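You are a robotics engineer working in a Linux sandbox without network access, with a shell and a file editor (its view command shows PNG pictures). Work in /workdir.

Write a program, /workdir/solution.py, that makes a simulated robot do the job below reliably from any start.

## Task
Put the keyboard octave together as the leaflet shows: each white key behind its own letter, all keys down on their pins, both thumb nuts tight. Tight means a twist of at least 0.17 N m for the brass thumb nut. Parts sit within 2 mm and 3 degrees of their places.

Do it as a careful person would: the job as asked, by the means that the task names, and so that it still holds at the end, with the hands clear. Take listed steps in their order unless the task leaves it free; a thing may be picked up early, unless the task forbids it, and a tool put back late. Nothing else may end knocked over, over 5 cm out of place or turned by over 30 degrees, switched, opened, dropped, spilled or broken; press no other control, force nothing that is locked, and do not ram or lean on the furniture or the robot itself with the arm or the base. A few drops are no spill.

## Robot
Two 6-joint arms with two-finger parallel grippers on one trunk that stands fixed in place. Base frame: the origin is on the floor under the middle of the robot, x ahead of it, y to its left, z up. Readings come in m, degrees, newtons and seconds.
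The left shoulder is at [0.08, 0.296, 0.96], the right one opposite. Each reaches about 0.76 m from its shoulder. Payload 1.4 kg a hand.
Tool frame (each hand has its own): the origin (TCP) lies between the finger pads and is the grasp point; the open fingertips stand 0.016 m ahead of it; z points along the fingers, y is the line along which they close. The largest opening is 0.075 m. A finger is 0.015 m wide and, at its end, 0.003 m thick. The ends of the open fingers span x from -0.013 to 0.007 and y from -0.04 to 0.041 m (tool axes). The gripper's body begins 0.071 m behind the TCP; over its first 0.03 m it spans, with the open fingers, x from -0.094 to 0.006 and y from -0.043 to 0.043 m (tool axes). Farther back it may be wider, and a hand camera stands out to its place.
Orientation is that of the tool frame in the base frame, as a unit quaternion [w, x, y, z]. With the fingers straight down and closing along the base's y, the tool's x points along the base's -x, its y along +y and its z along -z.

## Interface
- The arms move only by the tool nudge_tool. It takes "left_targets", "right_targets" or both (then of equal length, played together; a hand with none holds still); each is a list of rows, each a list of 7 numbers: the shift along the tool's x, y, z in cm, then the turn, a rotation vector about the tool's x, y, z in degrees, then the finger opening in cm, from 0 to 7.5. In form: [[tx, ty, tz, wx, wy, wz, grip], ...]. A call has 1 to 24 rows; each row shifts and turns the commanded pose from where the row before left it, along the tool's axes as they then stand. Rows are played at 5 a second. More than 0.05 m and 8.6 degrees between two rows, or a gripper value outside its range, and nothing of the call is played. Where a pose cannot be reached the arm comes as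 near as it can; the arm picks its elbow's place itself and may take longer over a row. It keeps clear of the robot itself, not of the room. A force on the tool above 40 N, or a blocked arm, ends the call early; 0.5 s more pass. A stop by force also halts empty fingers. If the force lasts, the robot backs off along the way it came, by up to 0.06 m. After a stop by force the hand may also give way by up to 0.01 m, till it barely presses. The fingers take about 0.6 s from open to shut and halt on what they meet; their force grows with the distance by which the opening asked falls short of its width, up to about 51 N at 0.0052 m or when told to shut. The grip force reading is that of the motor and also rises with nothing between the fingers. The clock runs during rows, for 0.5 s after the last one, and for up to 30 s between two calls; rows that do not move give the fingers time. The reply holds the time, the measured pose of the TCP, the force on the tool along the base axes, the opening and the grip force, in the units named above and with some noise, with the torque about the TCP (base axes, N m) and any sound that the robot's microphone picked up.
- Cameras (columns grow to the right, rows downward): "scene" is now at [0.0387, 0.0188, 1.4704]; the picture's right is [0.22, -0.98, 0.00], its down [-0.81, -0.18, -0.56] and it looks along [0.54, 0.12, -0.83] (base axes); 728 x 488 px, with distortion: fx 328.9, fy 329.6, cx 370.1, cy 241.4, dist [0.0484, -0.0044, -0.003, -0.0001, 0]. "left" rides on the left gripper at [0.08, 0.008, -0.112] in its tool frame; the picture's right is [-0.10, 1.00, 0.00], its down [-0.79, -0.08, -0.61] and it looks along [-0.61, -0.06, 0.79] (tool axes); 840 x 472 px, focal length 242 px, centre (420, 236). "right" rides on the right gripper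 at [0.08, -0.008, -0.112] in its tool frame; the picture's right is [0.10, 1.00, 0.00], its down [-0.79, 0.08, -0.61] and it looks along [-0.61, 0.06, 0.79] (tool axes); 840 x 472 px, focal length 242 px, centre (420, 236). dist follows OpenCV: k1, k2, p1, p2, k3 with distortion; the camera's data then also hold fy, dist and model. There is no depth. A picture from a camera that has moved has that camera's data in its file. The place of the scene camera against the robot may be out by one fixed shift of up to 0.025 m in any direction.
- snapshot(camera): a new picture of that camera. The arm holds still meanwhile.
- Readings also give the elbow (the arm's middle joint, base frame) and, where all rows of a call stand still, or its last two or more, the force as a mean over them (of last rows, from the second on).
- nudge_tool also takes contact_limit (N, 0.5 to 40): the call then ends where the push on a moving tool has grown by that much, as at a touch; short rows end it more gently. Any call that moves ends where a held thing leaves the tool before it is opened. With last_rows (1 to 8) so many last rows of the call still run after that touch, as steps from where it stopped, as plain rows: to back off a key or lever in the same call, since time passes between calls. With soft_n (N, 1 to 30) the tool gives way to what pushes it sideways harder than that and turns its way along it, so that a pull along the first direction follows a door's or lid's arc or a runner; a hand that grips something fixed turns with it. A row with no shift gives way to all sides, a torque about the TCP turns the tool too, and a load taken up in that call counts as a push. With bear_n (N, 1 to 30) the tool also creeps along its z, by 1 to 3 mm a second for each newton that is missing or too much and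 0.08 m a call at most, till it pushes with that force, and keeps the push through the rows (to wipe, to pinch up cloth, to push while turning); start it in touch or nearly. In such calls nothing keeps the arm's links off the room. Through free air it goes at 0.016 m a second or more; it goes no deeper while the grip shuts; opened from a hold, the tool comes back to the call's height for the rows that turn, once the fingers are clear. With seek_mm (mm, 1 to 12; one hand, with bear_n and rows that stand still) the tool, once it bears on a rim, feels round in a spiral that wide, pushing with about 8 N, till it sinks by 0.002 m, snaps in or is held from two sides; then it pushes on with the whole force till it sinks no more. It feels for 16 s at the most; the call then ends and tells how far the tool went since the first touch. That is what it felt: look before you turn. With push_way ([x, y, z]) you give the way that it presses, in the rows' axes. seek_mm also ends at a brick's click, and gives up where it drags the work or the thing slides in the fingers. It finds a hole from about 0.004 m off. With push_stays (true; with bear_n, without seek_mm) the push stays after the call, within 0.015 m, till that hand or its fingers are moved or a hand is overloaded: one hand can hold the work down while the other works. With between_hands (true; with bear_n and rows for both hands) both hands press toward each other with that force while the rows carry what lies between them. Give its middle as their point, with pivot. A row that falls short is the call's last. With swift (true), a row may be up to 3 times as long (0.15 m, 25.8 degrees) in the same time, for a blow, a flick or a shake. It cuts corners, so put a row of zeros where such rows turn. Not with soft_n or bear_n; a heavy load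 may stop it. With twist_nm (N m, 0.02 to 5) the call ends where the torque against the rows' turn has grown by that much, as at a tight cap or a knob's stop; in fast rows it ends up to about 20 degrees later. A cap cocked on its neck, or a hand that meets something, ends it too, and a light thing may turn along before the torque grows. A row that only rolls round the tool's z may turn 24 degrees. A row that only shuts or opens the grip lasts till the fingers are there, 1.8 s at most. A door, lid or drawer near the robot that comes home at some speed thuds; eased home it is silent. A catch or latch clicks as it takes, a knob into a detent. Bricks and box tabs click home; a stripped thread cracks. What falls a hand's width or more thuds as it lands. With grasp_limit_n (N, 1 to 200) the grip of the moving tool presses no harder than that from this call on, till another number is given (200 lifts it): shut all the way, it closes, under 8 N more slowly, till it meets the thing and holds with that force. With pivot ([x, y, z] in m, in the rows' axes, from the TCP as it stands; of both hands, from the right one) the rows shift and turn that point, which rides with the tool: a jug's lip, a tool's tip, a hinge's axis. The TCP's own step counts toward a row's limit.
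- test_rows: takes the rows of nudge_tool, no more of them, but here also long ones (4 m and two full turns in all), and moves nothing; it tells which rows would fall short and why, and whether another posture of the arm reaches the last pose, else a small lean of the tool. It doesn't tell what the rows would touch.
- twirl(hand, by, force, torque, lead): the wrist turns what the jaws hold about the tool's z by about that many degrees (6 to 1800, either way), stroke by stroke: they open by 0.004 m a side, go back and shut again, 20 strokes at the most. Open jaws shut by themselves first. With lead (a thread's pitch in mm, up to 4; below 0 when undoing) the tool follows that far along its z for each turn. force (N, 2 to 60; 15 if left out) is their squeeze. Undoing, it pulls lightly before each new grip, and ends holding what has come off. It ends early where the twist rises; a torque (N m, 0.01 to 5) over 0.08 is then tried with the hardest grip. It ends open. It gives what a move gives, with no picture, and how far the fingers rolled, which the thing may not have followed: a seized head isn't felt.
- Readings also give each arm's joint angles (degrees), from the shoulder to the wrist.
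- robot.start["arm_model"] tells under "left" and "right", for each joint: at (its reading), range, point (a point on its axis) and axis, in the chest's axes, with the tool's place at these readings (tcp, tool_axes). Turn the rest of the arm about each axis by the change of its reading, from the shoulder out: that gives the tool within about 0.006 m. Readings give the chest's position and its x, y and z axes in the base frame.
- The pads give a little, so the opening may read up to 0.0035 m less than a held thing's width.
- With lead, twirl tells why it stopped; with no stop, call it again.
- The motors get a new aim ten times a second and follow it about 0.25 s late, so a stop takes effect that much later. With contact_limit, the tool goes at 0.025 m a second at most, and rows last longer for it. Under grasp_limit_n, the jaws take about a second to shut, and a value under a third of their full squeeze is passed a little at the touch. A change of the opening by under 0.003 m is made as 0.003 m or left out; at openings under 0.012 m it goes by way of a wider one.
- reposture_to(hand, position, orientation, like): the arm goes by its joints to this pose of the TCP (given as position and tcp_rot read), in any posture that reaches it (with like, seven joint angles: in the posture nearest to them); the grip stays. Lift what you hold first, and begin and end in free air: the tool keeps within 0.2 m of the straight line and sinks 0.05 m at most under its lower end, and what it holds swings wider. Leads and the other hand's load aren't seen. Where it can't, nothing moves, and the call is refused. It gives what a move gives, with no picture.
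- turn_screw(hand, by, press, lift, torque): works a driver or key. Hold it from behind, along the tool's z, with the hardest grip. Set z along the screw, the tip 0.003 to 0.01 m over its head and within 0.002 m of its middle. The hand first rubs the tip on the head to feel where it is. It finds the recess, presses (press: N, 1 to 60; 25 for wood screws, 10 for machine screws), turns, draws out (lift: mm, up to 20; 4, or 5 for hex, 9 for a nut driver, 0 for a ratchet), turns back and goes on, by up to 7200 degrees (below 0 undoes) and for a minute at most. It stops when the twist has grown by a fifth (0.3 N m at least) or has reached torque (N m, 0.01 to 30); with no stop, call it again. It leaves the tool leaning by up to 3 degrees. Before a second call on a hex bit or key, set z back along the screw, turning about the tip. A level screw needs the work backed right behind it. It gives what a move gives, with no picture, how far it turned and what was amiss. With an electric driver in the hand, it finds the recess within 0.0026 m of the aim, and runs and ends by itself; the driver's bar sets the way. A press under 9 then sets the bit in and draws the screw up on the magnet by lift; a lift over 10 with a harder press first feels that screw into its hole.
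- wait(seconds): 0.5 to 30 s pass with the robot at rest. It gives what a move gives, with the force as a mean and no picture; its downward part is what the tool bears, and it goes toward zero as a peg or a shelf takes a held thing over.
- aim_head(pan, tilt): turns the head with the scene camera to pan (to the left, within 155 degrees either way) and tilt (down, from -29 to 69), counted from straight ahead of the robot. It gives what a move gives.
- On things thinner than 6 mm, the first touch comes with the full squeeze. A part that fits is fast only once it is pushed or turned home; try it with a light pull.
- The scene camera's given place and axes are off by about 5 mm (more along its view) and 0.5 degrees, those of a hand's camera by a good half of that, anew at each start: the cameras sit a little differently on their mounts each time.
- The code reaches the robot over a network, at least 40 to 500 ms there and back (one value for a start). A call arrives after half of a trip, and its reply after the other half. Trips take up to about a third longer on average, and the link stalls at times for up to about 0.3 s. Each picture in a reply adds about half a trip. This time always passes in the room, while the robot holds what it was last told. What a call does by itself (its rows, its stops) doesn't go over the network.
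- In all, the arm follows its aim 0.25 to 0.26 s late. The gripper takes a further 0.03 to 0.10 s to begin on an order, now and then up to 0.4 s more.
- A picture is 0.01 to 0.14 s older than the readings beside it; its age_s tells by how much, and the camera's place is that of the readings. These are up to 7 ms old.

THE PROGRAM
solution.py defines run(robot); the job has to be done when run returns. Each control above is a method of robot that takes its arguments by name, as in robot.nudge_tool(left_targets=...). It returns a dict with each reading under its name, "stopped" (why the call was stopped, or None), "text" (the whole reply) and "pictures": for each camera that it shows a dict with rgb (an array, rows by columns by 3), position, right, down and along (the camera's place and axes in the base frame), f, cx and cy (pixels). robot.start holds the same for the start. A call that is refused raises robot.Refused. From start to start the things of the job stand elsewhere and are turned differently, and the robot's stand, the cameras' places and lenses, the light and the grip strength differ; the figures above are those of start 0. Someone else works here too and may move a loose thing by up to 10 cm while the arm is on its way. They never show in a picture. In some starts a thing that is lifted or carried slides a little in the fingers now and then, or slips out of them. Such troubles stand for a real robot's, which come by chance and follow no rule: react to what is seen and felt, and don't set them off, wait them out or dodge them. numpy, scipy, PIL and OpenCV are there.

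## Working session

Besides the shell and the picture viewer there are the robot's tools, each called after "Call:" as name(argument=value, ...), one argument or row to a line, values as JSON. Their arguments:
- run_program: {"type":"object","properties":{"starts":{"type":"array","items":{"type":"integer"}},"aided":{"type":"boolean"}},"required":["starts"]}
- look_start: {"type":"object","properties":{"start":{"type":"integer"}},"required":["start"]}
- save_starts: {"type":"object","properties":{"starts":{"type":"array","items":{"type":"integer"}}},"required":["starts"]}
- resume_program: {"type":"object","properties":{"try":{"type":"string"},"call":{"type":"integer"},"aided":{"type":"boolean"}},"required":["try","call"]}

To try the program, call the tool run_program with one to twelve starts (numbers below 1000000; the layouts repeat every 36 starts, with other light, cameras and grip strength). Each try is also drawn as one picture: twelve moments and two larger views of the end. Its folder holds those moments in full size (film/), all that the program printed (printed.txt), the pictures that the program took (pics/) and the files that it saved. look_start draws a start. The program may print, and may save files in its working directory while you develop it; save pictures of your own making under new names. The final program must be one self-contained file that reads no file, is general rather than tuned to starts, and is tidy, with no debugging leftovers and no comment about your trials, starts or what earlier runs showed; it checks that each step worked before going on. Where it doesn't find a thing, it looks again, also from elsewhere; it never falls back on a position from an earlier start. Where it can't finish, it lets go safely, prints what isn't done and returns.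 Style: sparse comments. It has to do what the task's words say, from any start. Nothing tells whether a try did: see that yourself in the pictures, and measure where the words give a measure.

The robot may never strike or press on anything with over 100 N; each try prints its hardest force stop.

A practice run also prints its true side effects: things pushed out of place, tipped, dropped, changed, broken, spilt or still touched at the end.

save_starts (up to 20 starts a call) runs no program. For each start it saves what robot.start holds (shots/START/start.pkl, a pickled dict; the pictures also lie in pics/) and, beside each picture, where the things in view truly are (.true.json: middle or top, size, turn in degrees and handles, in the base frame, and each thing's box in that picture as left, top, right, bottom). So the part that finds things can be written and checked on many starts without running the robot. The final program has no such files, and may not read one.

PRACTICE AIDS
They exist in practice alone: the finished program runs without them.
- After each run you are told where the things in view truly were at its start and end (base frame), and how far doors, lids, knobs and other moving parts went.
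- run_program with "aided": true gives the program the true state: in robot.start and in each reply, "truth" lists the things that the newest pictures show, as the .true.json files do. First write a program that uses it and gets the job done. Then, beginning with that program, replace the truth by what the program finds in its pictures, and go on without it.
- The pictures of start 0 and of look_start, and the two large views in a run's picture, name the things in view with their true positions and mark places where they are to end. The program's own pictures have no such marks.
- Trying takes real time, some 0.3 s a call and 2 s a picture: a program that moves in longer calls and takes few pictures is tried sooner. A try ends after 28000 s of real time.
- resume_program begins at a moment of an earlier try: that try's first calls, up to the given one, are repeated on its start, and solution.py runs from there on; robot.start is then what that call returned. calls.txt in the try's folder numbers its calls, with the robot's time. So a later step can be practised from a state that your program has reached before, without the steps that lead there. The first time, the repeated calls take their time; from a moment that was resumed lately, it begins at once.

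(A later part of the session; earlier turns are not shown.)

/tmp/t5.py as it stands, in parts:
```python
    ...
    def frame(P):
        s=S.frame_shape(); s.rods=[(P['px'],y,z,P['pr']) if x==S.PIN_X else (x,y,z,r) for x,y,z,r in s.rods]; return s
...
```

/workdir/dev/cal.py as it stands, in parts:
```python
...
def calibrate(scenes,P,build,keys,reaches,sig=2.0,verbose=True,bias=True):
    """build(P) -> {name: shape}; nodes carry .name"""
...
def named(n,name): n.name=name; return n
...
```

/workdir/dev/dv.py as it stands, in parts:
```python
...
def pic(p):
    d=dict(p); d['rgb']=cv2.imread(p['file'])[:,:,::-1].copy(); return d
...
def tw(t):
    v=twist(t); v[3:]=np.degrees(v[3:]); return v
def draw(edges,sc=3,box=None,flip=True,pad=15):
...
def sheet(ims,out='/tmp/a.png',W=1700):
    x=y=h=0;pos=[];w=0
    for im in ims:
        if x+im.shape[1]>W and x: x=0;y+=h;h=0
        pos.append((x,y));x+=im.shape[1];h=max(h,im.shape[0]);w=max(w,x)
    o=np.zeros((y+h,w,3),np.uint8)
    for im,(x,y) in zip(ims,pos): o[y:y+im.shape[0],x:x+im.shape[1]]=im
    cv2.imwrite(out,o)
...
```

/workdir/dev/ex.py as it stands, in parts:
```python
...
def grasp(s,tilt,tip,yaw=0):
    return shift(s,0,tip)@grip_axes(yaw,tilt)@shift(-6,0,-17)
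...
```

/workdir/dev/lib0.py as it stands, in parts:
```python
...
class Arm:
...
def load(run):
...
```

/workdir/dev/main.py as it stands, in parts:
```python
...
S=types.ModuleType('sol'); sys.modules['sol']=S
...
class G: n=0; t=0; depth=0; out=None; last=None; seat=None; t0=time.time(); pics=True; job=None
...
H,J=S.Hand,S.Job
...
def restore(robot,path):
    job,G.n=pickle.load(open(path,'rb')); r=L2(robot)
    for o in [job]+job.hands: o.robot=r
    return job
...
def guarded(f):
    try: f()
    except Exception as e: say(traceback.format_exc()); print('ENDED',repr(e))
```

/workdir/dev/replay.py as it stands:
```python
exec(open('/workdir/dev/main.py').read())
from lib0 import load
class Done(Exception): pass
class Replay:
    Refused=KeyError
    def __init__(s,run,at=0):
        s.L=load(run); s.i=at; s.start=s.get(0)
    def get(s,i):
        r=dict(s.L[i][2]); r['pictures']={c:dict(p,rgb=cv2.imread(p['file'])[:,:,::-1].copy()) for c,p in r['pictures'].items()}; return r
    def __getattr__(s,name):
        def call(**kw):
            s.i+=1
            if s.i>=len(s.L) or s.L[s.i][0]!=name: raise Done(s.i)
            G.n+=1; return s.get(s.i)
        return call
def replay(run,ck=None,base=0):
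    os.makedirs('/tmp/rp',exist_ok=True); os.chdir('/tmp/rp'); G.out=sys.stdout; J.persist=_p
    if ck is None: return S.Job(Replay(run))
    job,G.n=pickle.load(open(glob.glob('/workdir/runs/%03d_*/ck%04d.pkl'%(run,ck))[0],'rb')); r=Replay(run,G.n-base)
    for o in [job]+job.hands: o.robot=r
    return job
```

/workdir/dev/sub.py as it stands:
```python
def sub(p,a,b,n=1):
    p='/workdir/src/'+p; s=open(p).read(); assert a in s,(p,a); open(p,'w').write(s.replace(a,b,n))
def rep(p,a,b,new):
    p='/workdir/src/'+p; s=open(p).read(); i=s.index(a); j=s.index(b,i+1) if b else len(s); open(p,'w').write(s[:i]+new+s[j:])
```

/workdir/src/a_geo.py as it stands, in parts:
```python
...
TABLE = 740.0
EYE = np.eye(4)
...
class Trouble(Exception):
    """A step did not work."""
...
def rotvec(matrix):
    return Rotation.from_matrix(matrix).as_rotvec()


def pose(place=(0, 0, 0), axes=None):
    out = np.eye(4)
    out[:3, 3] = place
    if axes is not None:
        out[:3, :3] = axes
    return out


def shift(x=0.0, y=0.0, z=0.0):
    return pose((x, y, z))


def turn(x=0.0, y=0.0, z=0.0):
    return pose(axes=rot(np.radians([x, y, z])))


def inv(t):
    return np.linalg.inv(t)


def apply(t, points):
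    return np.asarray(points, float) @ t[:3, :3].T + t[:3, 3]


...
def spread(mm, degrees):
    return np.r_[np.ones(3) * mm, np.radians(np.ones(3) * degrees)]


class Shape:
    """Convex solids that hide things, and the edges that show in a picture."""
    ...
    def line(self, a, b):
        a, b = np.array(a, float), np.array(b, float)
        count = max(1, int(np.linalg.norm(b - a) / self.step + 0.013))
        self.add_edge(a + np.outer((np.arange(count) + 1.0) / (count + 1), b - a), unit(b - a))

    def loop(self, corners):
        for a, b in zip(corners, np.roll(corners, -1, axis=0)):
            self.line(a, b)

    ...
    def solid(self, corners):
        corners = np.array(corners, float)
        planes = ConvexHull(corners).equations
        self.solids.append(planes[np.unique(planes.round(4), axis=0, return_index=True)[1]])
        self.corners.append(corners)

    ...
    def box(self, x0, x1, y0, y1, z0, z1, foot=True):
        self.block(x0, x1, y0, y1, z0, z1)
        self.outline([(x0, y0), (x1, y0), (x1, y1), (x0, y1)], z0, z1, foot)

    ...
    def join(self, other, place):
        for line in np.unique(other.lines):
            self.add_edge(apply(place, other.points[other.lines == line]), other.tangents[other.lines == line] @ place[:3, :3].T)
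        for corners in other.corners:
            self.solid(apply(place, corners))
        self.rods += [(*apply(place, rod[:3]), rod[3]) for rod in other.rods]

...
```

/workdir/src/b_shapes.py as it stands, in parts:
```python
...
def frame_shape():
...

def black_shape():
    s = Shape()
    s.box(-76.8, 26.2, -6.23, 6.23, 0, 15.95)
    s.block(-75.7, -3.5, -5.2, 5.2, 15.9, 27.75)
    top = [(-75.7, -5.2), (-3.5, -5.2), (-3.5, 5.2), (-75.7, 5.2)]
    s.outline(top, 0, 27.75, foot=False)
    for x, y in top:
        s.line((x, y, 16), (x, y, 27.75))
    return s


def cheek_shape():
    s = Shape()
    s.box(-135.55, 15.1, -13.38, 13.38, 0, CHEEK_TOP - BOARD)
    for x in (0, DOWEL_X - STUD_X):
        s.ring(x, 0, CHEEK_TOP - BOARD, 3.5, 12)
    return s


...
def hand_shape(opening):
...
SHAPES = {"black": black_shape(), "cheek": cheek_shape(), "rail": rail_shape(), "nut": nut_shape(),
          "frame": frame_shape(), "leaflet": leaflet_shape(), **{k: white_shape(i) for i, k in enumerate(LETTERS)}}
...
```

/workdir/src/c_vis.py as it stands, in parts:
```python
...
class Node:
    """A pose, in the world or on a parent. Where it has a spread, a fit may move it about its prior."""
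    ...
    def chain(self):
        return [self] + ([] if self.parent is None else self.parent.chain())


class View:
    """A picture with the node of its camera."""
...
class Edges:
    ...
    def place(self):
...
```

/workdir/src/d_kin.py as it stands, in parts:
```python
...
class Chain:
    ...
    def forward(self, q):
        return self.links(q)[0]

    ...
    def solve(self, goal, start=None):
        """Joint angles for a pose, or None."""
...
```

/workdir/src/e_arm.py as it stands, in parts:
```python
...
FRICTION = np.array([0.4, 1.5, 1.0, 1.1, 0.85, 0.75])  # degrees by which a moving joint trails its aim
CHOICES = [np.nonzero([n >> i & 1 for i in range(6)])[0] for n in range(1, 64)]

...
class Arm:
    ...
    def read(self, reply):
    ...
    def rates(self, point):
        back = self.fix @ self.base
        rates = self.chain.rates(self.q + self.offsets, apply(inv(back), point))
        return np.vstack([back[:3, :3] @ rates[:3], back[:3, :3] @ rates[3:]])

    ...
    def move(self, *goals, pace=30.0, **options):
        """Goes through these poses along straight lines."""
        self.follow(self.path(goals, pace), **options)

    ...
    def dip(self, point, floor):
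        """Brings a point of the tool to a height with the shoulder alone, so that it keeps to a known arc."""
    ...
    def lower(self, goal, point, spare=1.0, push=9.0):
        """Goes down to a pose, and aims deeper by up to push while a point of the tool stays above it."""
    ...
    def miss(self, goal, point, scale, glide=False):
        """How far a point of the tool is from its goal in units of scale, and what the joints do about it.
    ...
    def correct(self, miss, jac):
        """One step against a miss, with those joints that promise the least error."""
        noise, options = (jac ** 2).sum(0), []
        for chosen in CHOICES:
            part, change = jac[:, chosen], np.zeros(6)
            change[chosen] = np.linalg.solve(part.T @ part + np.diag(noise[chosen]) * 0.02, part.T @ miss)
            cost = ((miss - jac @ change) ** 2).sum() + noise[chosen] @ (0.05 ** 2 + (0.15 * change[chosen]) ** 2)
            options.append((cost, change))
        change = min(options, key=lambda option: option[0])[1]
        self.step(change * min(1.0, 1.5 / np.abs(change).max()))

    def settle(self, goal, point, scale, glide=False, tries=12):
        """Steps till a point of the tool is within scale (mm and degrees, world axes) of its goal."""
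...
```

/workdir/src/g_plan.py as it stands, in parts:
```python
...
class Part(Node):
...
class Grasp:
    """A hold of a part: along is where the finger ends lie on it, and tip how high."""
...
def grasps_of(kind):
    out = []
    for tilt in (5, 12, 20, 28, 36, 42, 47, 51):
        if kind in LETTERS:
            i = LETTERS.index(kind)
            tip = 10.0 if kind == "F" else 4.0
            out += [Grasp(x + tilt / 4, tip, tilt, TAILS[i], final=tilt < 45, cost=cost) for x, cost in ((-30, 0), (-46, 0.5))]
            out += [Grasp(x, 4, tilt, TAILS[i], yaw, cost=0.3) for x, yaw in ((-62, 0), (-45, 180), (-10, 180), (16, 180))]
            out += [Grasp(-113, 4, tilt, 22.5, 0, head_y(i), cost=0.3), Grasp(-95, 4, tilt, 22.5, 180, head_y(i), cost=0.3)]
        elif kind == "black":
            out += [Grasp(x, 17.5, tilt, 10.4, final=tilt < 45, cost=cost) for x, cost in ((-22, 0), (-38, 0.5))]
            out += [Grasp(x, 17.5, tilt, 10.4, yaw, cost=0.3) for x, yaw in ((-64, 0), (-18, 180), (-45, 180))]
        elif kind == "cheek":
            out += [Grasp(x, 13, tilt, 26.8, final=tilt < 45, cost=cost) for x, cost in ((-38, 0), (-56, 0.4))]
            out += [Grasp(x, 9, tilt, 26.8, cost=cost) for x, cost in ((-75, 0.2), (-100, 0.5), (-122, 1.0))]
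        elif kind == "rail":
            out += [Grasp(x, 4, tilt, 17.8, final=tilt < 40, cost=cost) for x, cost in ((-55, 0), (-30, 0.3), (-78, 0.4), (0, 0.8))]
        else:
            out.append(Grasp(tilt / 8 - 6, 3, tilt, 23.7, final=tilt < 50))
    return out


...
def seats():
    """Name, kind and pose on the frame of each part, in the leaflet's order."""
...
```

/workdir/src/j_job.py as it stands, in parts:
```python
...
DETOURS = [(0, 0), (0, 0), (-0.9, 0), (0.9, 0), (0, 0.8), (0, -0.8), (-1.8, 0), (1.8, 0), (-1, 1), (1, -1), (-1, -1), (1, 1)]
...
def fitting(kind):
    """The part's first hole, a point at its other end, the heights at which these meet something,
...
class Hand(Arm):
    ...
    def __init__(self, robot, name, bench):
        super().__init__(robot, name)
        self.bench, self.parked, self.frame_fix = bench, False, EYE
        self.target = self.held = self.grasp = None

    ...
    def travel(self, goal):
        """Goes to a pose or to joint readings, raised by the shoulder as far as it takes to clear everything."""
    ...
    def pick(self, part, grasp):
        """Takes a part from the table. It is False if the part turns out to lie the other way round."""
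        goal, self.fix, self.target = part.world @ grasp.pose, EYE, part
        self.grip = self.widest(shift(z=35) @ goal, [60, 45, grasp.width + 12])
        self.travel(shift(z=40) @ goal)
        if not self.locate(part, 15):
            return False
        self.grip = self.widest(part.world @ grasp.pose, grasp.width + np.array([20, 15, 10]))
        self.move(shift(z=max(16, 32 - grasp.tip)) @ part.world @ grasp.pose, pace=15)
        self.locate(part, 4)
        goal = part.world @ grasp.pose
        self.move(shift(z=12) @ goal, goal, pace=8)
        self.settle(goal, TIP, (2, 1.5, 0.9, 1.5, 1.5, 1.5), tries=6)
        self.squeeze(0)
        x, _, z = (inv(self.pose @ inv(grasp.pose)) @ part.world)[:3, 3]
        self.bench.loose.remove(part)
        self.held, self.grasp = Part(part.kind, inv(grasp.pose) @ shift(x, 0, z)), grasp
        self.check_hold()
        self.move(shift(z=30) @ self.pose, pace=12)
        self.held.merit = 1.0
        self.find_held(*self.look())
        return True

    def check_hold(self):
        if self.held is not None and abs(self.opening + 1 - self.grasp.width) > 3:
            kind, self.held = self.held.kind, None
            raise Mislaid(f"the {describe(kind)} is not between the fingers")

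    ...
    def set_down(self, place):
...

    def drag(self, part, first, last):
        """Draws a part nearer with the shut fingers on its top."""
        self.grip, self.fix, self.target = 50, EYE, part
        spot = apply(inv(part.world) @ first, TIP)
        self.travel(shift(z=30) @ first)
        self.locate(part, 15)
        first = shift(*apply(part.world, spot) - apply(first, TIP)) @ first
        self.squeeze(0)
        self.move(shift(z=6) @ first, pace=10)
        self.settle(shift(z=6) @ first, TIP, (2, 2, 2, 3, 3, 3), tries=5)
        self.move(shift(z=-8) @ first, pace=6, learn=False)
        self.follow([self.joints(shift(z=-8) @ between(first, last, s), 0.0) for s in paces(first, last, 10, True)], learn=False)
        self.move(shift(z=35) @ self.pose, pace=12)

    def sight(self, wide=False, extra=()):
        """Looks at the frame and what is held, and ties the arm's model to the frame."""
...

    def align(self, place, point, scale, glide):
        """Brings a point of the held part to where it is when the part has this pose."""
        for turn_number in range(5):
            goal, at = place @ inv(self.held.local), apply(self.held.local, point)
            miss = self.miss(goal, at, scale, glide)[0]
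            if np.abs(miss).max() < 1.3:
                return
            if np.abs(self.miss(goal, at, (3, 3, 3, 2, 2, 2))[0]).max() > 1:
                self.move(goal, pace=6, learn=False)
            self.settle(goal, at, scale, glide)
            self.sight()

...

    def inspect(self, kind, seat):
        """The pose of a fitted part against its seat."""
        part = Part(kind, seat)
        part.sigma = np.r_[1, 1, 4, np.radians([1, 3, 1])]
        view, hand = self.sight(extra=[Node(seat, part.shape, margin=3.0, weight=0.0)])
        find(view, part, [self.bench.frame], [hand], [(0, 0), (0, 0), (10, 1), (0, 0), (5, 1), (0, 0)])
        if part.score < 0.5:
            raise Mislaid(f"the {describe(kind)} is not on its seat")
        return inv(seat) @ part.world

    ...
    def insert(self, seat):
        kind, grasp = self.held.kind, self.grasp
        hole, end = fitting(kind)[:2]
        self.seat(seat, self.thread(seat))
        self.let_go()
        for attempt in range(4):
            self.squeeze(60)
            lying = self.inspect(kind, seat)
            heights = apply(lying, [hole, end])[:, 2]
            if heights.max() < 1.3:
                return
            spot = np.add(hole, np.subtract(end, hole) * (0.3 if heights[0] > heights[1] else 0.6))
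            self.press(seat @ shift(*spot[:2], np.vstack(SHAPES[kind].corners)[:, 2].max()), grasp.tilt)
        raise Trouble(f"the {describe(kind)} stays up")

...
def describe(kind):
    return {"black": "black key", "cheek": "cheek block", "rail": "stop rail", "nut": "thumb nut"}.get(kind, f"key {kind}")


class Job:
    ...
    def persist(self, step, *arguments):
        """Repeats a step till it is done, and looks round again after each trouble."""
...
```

```bash
cd /workdir && cat > dev/cal_black.py <<'E'
exec(open('/workdir/dev/cal.py').read())
V=pickle.load(open('/workdir/dev/views16.pkl','rb'))
def black(p):
    s=Shape(); s.box(p['x0'],p['x1'],-p['w'],p['w'],0,p['h'])
    lo=[(p['f0'],-p['w0'],p['h']),(p['r0'],-p['w0'],p['h']),(p['r0'],p['w0'],p['h']),(p['f0'],p['w0'],p['h'])]
    hi=[(p['f1'],-p['w1'],p['t']),(p['r1'],-p['w1'],p['t']),(p['r1'],p['w1'],p['t']),(p['f1'],p['w1'],p['t'])]
    s.solid(lo+hi); s.loop(hi)
    for a,b in zip(lo,hi): s.line(a,b)
    return s
P=dict(x0=-76.8,x1=26.2,w=6.23,h=15.95,f0=-76,w0=5.6,r0=-3.5,f1=-72.5,w1=4.8,r1=-3.5,t=27.75)
build=lambda p:{'black':black(p)}
sh=build(P); flat=np.r_[3,3,0.01,1e-4,1e-4,0.03]
F=V[0]['frame']; seatn=[named(Node(F@s,SHAPES[k] if k!='black' else sh[k],sigma=PLAY),k) for _,k,s in seats()[:12]]
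fr=Node(F,SHAPES['frame']); loose=[named(Node(T,sh[k],sigma=flat),k) for k,T in V[1]['loose'] if k=='black']
scenes=[]
for o in V:
    if o['n'] not in (334,336,370,372,374,386,404,479,483,485,492,504,353): continue
    cam=Node(o['cam'],sigma=spread(5,1.5)); tool=Node(inv(o['mount']),parent=cam)
    bs=[fr]+seatn[:len(o['fitted'])+(o['n'] in(370,479))]
    for k,T in o['loose']:
        if k=='black': bs.append(min(loose,key=lambda b:np.linalg.norm((b.local-T)[:3,3])))
    scr=[Node(EYE,hand_shape(o['open']),tool,margin=2)]
    if o['held']: scr.append(Node(o['held'][1],SHAPES['black'],tool,margin=2))
    scenes.append((View(pic(o['p']),cam),bs,scr))
fit(scenes,(5,4,3,3,2))
sets=calibrate(scenes,P,build,list(P),(3,3,2,2,2,1.5,1.5,1.5))
for b in seatn: print(b.name,tw(inv(b.prior)@b.local))
sheet([draw(sets[i],3,b) for i,b in ((1,(150,30,540,250)),(3,(330,10,620,230)),(9,(150,30,540,250)),(11,(380,30,670,250)))],W=2100)
E
time python3 dev/cal_black.py
```

```text
reach 3 good 0.728 bias -0.02
reach 3 good 0.752 bias -0.03
reach 2 good 0.787 bias -0.03
reach 2 good 0.786 bias -0.04
reach 2 good 0.786 bias -0.04
reach 1.5 good 0.806 bias -0.04
reach 1.5 good 0.805 bias -0.04
reach 1.5 good 0.807 bias -0.04
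x0=-76.29(0.25), x1=26.47(0.27), w=6.24(0.03), h=16.08(0.05), f0=-75.70(0.31), w0=5.13(0.10), r0=-2.94(0.48), f1=-71.56(0.26), w1=5.08(0.03), r1=-4.60(0.39), t=27.81(0.05)
C [ 0.1  -0.19  0.1  -0.04  0.02 -0.14]
D [-0.05 -0.08  0.15  0.16  0.07 -0.2 ]
E [-0.21 -0.01  0.03 -0.07  0.02  0.  ]
F [ 0.49 -0.01  0.07  0.18  0.06 -0.35]
G [0.54 0.52 0.04 0.08 0.04 0.08]
A [-0.34 -0.13  0.11 -0.08  0.02 -0.05]
B [-0.19 -0.09  0.1   0.17  0.03 -0.09]
black [ 0.07  0.18 -0.   -0.13 -0.05 -0.05]
black [-0.07  0.47  0.09 -0.34 -0.   -0.11]
black [ 0. -0. -0. -0.  0.  0.]
black [ 0.  0.  0. -0.  0.  0.]
black [ 0.  0.  0. -0.  0.  0.]
real	0m6.518s
user	0m10.914s
sys	0m0.092s
```

View /tmp/a.png

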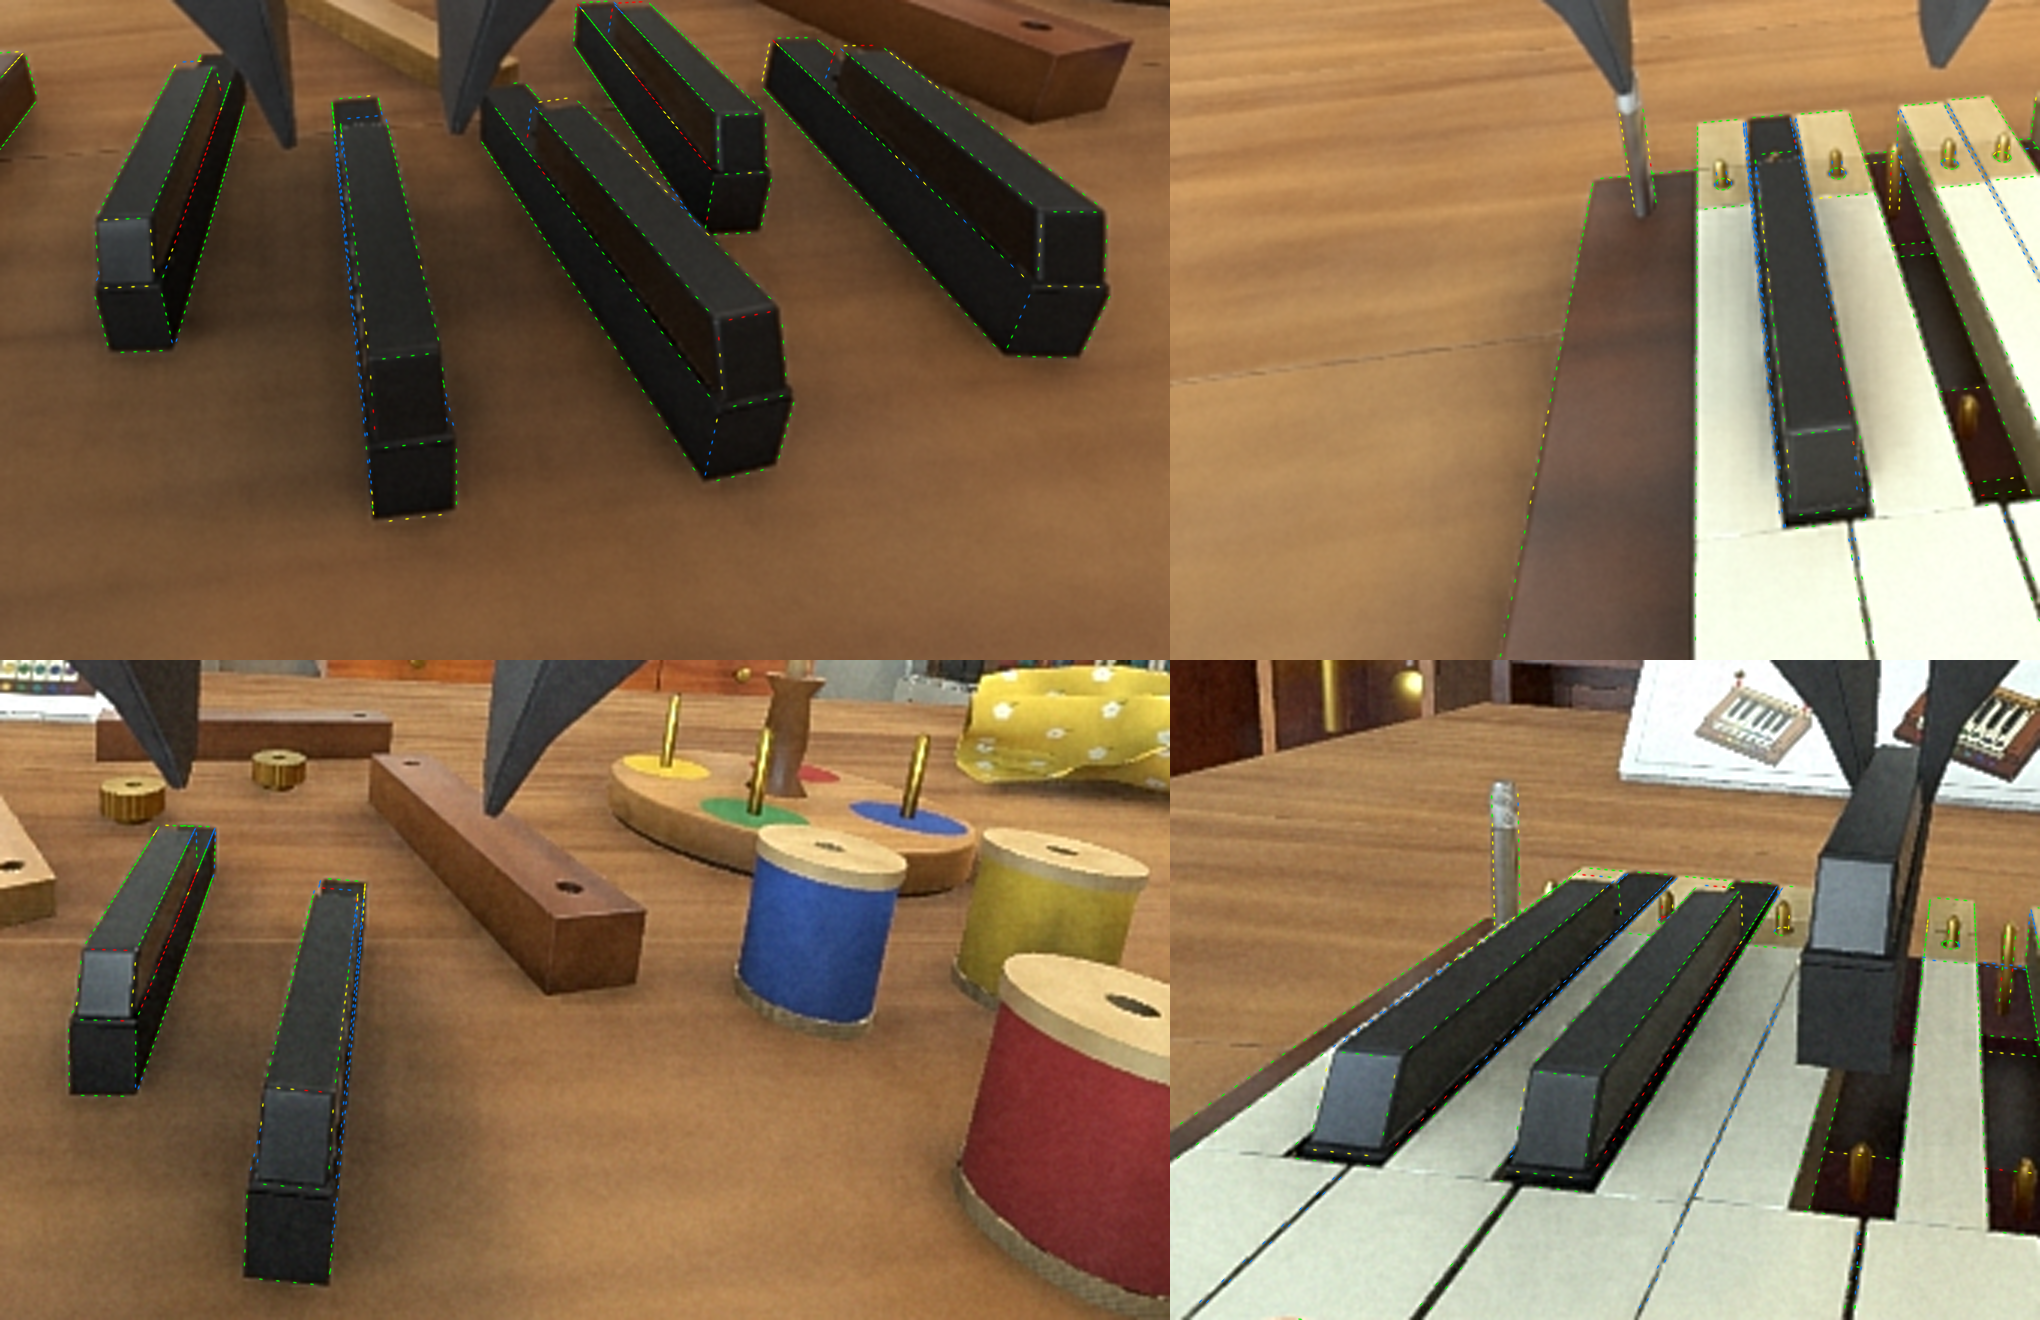

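```bash
cd /workdir && cat > /tmp/t.py <<'E'
exec(open('/workdir/dev/replay.py').read())
os.makedirs('/tmp/rp',exist_ok=True); os.chdir('/tmp/rp'); G.out=open('/dev/null','w'); J.persist=_p; G.pics=False
job,G.n=pickle.load(open('/workdir/runs/015_start0/ck0236.pkl','rb')); r=Replay(16,0)
for h in job.hands: h.fix=h.frame_fix=S.EYE
for o in [job]+job.hands: o.robot=r
out=[]; hist={'left':[],'right':[]}
_r=S.Arm.read
def read(self,reply): _r(self,reply); hist[self.name].append((G.n,self.q.copy(),reply[self.name+'_force'],reply[self.name+'_moment']))
S.Arm.read=read
f=H.sight
def g(self,*a,**k):
    x=f(self,*a,**k)
    if self.held is not None:
        out.append(dict(n=G.n,hand=self.name,true=self.pose,q=self.q.copy(),aim=self.aim.copy(),nom=self.base@self.chain.forward(self.q+self.offsets),rates=self.rates(self.pose[:3,3]),rel=tw(S.inv(G.seat)@self.pose@self.held.local),wide=k.get('wide',False),kind=self.held.kind))
    if G.n>1300: raise Done
    return x
H.sight=g
try:
    while 1: job.persist(job.fit_next)
except Done: pass
pickle.dump((out,hist),open('/tmp/sights16.pkl','wb')); print(len(out))
E
time python3 /tmp/t.py; cat > /tmp/t2.py <<'E'
exec(open('/workdir/dev/dv.py').read())
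out,hist=pickle.load(open('/tmp/sights16.pkl','rb'))
def way(o,b):
    w=np.zeros(6); H=[h for h in hist[o['hand']] if h[0]<=o['n']]
    for a,c in zip(H,H[1:]): w=np.clip(w+(c[1]-a[1])/b,-1,1)
    return w
for a,b in zip(out,out[1:]):
    if b['wide'] or b['n']>565 or min(a['rel'][2],b['rel'][2])<24: continue
    pred=a['true']@inv(a['nom'])@b['nom']
    res=np.r_[b['true'][:3,3]-pred[:3,3],rotvec(b['true'][:3,:3]@pred[:3,:3].T)]
    dq=np.linalg.solve(b['rates'],res)
    print(b['n'],b['hand'][0],'res',res[:3].round(1),'dq',dq.round(2),'moved',(b['q']-a['q']).round(1),'dway',(way(b,.1)-way(a,.1)).round(0))
E
python3 /tmp/t2.py
```

```text
Looking again: the black key stays up.
109
252 l res [0.3 0.9 0.1] dq [-0.11 -0.07  0.15 -0.19  0.   -0.1 ] moved [ 0.1  1.4  0.2 -2.1  0.2 -0.1] dway [-1.  0. -0.  0.  0. -1.]
254 l res [ 0.1 -0.3 -0.3] dq [-0.    0.03  0.05 -0.17 -0.08  0.04] moved [-0.1 -0.  -0.  -0.1 -0.5 -0. ] dway [-1. -0. -0.  0. -2. -0.]
282 l res [ 0.4  1.1 -0.1] dq [-0.18 -0.07  0.19 -0.23 -0.13 -0.06] moved [ 0.1  1.4 -0.1 -2.   0.6 -0.4] dway [-0.  1. -1.  0.  0. -2.]
286 l res [-0.3 -0.5 -0.1] dq [ 0.06 -0.02  0.08 -0.11 -0.06 -0.04] moved [-0.1 -0.  -0.   0.2 -0.7  0.1] dway [-1. -0. -0.  2. -2.  1.]
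288 l res [-0.4 -0.8 -0. ] dq [ 0.09  0.02 -0.04  0.04 -0.03  0.  ] moved [-0.1 -0.  -0.  -0.   0.1 -0. ] dway [-1. -0. -0. -0.  1. -0.]
290 l res [ 0.1  0.  -0.1] dq [ 0.    0.03 -0.03  0.02  0.03 -0.01] moved [ 0.  -0.   0.  -0.   0.3  0. ] dway [ 0. -0.  0. -0.  1.  0.]
320 l res [ 0.3 -0.1 -0.2] dq [-0.03  0.05 -0.04 -0.04 -0.06 -0.02] moved [ 0.   0.6  1.6 -2.7  0.1 -0.1] dway [-0. -2.  2. -2. -0. -1.]
353 l res [-0.1 -0.4 -0.1] dq [ 0.11  0.03 -0.01 -0.01  0.14 -0.01] moved [ 0.5  2.1 -0.5 -0.8  0.8  0.4] dway [ 1.  1. -2.  2.  0.  1.]
393 l res [-0.  -0.2  0.1] dq [ 0.02 -0.01  0.01 -0.03 -0.01 -0.04] moved [-0.   1.2  0.3 -2.2  0.   0.2] dway [ 0.  0. -1.  0.  0.  1.]
398 l res [-0.1  1.  -0.1] dq [-0.08  0.01 -0.04  0.16  0.08 -0.05] moved [ 0.1 -0.1 -0.1  0.3  0.5  0.1] dway [ 2. -0. -1.  1.  2.  1.]
402 l res [ 0.2 -0.8  0.1] dq [ 0.06  0.01  0.04 -0.2  -0.06  0.02] moved [-0.1  0.  -0.  -0.1 -0.7 -0. ] dway [-1.  0. -0.  1. -2. -0.]
404 l res [-0.  0.  0.] dq [-0.01 -0.01 -0.01  0.04 -0.02  0.01] moved [ 0.   0.  -0.   0.2  0.2 -0. ] dway [ 0.  0. -0.  0.  2. -0.]
504 r res [-0.1  0.  -0.3] dq [ 0.01  0.21 -0.4   0.36  0.02 -0.  ] moved [ 0.1  0.4  1.7 -2.3  0.3 -0.4] dway [-0. -1.  1. -2.  0. -0.]
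515 r res [ 0.2 -0.5  0. ] dq [-0.01  0.2  -0.43  0.44  0.11  0.02] moved [ 0.1 -0.   0.6 -0.8  0.3 -0.1] dway [ 1. -0.  1. -2.  0. -2.]
528 r res [0.3 0.2 0.4] dq [-0.01 -0.15  0.26 -0.31 -0.03 -0.1 ] moved [ 0.  -0.7  1.7 -1.4  0.2  0.2] dway [-1.  0.  1.  0. -0.  2.]
535 r res [-0.3  0.3 -0.5] dq [ 0.02 -0.01  0.12 -0.11 -0.08  0.08] moved [-0.1 -0.2  0.2 -0.1 -0.7  0.1] dway [-1. -1. -0.  1. -1.  0.]
540 r res [-0.1 -0.2  0.2] dq [ 0.02 -0.03  0.04  0.03  0.09 -0.09] moved [ 0.   0.  -0.  -0.1  0.3 -0.3] dway [ 0.  0. -0. -1. -1. -1.]
559 r res [-0.1 -0.1 -0.2] dq [ 0.   -0.03  0.1  -0.06  0.02  0.04] moved [ 0.   0.9 -1.5  1.4  0.   0.5] dway [ 0. -0.  1. -1.  1.  1.]
561 r res [-0.   0.   0.2] dq [ 0.    0.05 -0.14  0.13 -0.   -0.05] moved [-0.   0.  -0.   0.  -0.3  0.1] dway [-0.  0. -0.  0. -1.  0.]
real	0m28.139s
user	0m27.306s
sys	0m0.684s
```

```bash
cd /workdir && sed -i "s/r0=-3.5,f1=-72.5,w1=4.8,r1=-3.5/r0=-3.5,f1=-71.6,w1=5.1,r1=-7.5/" dev/cal_black.py && python3 dev/cal_black.py | grep x0; python3 - <<'E'
exec(open('/workdir/dev/sub.py').read())
rep('b_shapes.py','def black_shape','def cheek_shape','''def black_shape():
    s = Shape()
    s.box(-76.3, 26.4, -6.24, 6.24, 0, 16)
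    foot, top = ([(a, -5.1, z), (b, -5.1, z), (b, 5.1, z), (a, 5.1, z)] for a, b, z in ((-75.7, -3.5, 16), (-71.6, -6, 27.8)))
    s.solid(foot + top)
    s.loop(top)
    for a, b in zip(foot, top):
        s.line(a, b)
    return s


''')
sub('e_arm.py','''noise[chosen] @ (0.05 ** 2 + (0.15 * change[chosen]) ** 2)''','''noise[chosen] @ (SHAKE[chosen] ** 2 + (0.15 * change[chosen]) ** 2)''')
sub('e_arm.py','''CHOICES =''','''SHAKE = np.array([0.13, 0.05, 0.05, 0.05, 0.05, 0.05])  # degrees by which a small step may be out
CHOICES =''')
rep('j_job.py','    def align(self','    def inspect(','''    def align(self, place, point, scale, glide=False, rounds=5):
        """Brings a point of the held part to where it is when the part has this pose."""
        for _ in range(rounds):
            goal, at = place @ inv(self.held.local), apply(self.held.local, point)
            if np.abs(self.miss(goal, at, scale, glide)[0]).max() < 1.3:
                return
            if np.abs(self.miss(goal, at, (3, 3, 4, 2.5, 2.5, 2.5))[0]).max() > 1:
                self.move(goal, pace=6, learn=False)
            self.settle(goal, at, scale, glide, 2 * rounds)
            self.sight()

    def spot(self, point, seat):
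        """How far a point of the held part is from its place."""
        return apply(inv(seat) @ self.pose @ self.held.local, point) - point

    def thread(self, seat):
        """Gets the held part's first hole over its pin."""
        kind = self.held.kind
        hole, _, meets, _, _ = fitting(kind)
        lean = about(hole, turn(y=-2.2 * (kind == "rail")))
        self.fix = self.frame_fix
        self.travel(seat @ shift(z=meets + 14) @ lean @ inv(self.held.local))
        self.sight(wide=True)
        for x, y in DETOURS:
            arc, touch = self.arc(apply(self.held.local, hole)), seat @ shift(x, y, meets) @ lean
            self.align(shift(*arc * 3 / arc[2]) @ touch, hole, (0.38, 0.38, 1.0, 1.2, 1.2, 0.7), True)
            self.dip(apply(self.held.local, hole), seat[2, 3] + meets - 3)
            if self.spot(hole, seat)[2] < meets - 0.8:
                self.lower(shift(z=-5) @ touch @ inv(self.held.local), apply(self.held.local, hole), 1.5, 6)
            self.sight()
            if self.spot(hole, seat)[2] < meets - 3:
                return
            self.move(shift(z=4.5) @ touch @ inv(self.held.local), pace=5, learn=False)
            self.sight()
        raise Trouble(f"the {describe(kind)} doesn't go onto its pin")

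    def seat(self, seat):
        """Turns the threaded part about its pin till it is in line, and lowers it."""
        kind = self.held.kind
        hole, end, _, meets, rest = fitting(kind)
        length = end[0] - hole[0]
        lean = shift(z=-7.5) @ about(hole, turn(y=-2.2)) if kind == "rail" else EYE
        for side in (0, 0, 0.7, -0.7, 1.4, -1.4):
            x, y, _ = np.clip(self.spot(hole, seat), -1.2, 1.2)
            lined = seat @ shift(x, y) @ about(hole, turn(z=np.degrees((side - y) / length)))
            self.align(lined @ shift(z=meets + 2.5) @ lean, hole, (1.6, 1.0, 1.5, 1.3, 1.0, np.degrees(0.5 / abs(length))), rounds=3)
            self.lower(lined @ shift(z=rest) @ inv(self.held.local), apply(self.held.local, hole))
            self.sight()
            if max(self.spot(hole, seat)[2], self.spot(end, seat)[2]) < max(rest + 3, 7.5):
                return
        raise Trouble(f"the {describe(kind)} doesn't go down")

''')
sub('j_job.py','''        self.seat(seat, self.thread(seat))
''','''        self.thread(seat)
        self.seat(seat)
''')
sub('j_job.py','''            if heights.max() < 1.3:
                return''','''            if heights.max() < 1.2 + 0.7 * attempt:
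                return''')
sub('a_geo.py','def apply(','''def about(point, t):
    return shift(*point) @ t @ shift(*np.negative(point))


def apply(''')
sub('j_job.py','''        self.held, self.grasp = Part(part.kind, inv(grasp.pose) @ shift(x, 0, z)), grasp
''','''        self.held, self.grasp = Part(part.kind, inv(grasp.pose) @ shift(x, 0, z)), grasp
        self.origin = part.world, self.fix
''')
sub('j_job.py','self.target = self.held = self.grasp = None','self.target = self.held = self.grasp = self.origin = None')
sub('j_job.py','''    def drag(self, part, first''','''    def put_back(self):
        """Takes the held part straight up, and lays it where it came from."""
        self.check_hold()
        self.move(shift(z=np.clip(TABLE + 85 - (self.pose @ self.held.local)[2, 3], 1, 70)) @ self.pose, pace=8)
        place, self.fix = self.origin
        self.set_down(place)

    def drag(self, part, first''')
sub('g_plan.py','Grasp(x, 17.5, tilt, 10.4, final','Grasp(x, 17.5, tilt, 10.2, final')
sub('g_plan.py','Grasp(x, 17.5, tilt, 10.4, yaw','Grasp(x, 17.5, tilt, 10.2, yaw')
E
sed -i 's/for m in(.settle.,.dip.,.lower.)/for m in("dip","lower")/' dev/main.py
cat >> dev/main.py <<'E'
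def reshape(job):
    b=job.bench; b.frame.shape=S.frame_shape()
    for k,s in b.fitted: b.frame.shape.join(S.SHAPES[k],s)
    for p in b.loose: p.shape=S.SHAPES[p.kind]
    return job
_c=S.Arm.call
def call(self,*a,**k):
    if G.n>G.limit: raise SystemError('call limit')
    return _c(self,*a,**k)
S.Arm.call=call; G.limit=1e9
E
cat > solution.py <<'E'
exec(open('/workdir/dev/main.py').read())
def run(robot):
    job=reshape(restore(robot,'/workdir/runs/016_start0/ck0332.pkl')); G.limit=332+380
    def work():
        while job.bench.todo[0][1]!='nut': job.persist(job.fit_next)
    guarded(work)
E
```

```text
x0=-76.54(0.25), x1=26.25(0.27), w=6.25(0.03), h=16.09(0.05), f0=-75.80(0.29), w0=5.25(0.10), r0=-2.79(0.44), f1=-71.56(0.26), w1=5.15(0.03), r1=-7.73(0.31), t=27.81(0.05)
```

```bash
cd /workdir && python3 - <<'E'
exec(open('/workdir/dev/sub.py').read())
sub('b_shapes.py','s.box(-76.3, 26.4, -6.24, 6.24, 0, 16)','s.box(-76.5, 26.25, -6.25, 6.25, 0, 16.05)')
sub('b_shapes.py','[(a, -5.1, z), (b, -5.1, z), (b, 5.1, z), (a, 5.1, z)] for a, b, z in ((-75.7, -3.5, 16), (-71.6, -6, 27.8))','[(a, -5.17, z), (b, -5.17, z), (b, 5.17, z), (a, 5.17, z)] for a, b, z in ((-75.8, -3, 16), (-71.55, -7.5, 27.8))')
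E
sed -n 330,334p runs/016_start0/calls.txt
```

```text
330 521.7 s nudge_tool
331 523.1 s nudge_tool
332 523.1 s snapshot
333 525.9 s nudge_tool
334 525.9 s snapshot
```

Call:
resume_program(
  try="016_start0",
  call=332,
)

```text
start 0: the program ran to its end; ended at 1019 s after 381 calls; force stops 0; side effects: key sharp4 is still touched; picture: runs/017_start0/film.png
truly, at the start (base frame, m): red dot key middle [0.486, 0.339, 0.748], turned -93.0 degrees; orange dot key middle [0.681, 0.434, 0.748], turned -81.0 degrees; yellow dot key middle [0.511, 0.456, 0.748], turned -101.0 degrees; green dot key middle [0.462, 0.292, 0.748], turned -90.0 degrees; teal dot key middle [0.682, 0.342, 0.748], turned -85.0 degrees; blue dot key middle [0.65, 0.278, 0.748], turned -89.0 degrees; purple dot key middle [0.461, 0.397, 0.748], turned -87.0 degrees; black key middle [0.491, -0.05, 0.754], turned -94.0 degrees; black key middle [0.454, -0.094, 0.754], turned -89.0 degrees; black key middle [0.454, -0.139, 0.754], turned -84.0 degrees; black key middle [0.508, -0.177, 0.754], turned -93.0 degrees; black key middle [0.469, -0.217, 0.754], turned -99.0 degrees; cheek block middle [0.708, -0.191, 0.751], turned 8.0 degrees; cheek block middle [0.564, -0.273, 0.751], turned -80.0 degrees; stop rail middle [0.425, 0.15, 0.746], turned -90.0 degrees; brass thumb nut middle [0.607, -0.151, 0.747], turned -90.0 degrees
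truly, at the end (base frame, m): red dot key middle [0.461, 0.187, 0.773], turned -94.0 degrees; orange dot key middle [0.459, 0.164, 0.773], turned -94.0 degrees; yellow dot key middle [0.457, 0.14, 0.773], turned -94.0 degrees; green dot key middle [0.456, 0.118, 0.773], turned -94.0 degrees; teal dot key middle [0.455, 0.094, 0.773], turned -94.0 degrees; blue dot key middle [0.452, 0.07, 0.773], turned -94.0 degrees; purple dot key middle [0.451, 0.047, 0.773], turned -94.0 degrees; black key middle [0.491, -0.05, 0.754], turned -94.0 degrees; black key middle [0.485, 0.177, 0.779], turned -94.0 degrees; black key middle [0.482, 0.147, 0.779], turned -95.0 degrees; black key middle [0.508, -0.177, 0.754], turned -93.0 degrees; black key middle [0.482, 0.107, 0.802], turned -94.0 degrees; cheek block middle [0.708, -0.191, 0.751], turned 8.0 degrees; cheek block middle [0.564, -0.273, 0.751], turned -80.0 degrees; stop rail middle [0.62, -0.082, 0.746], turned -150.0 degrees; brass thumb nut middle [0.607, -0.151, 0.747], turned -90.0 degrees
Looking again: the black key doesn't go down.
Looking again: the frame is not where it was.
ENDED SystemError('call limit')
```

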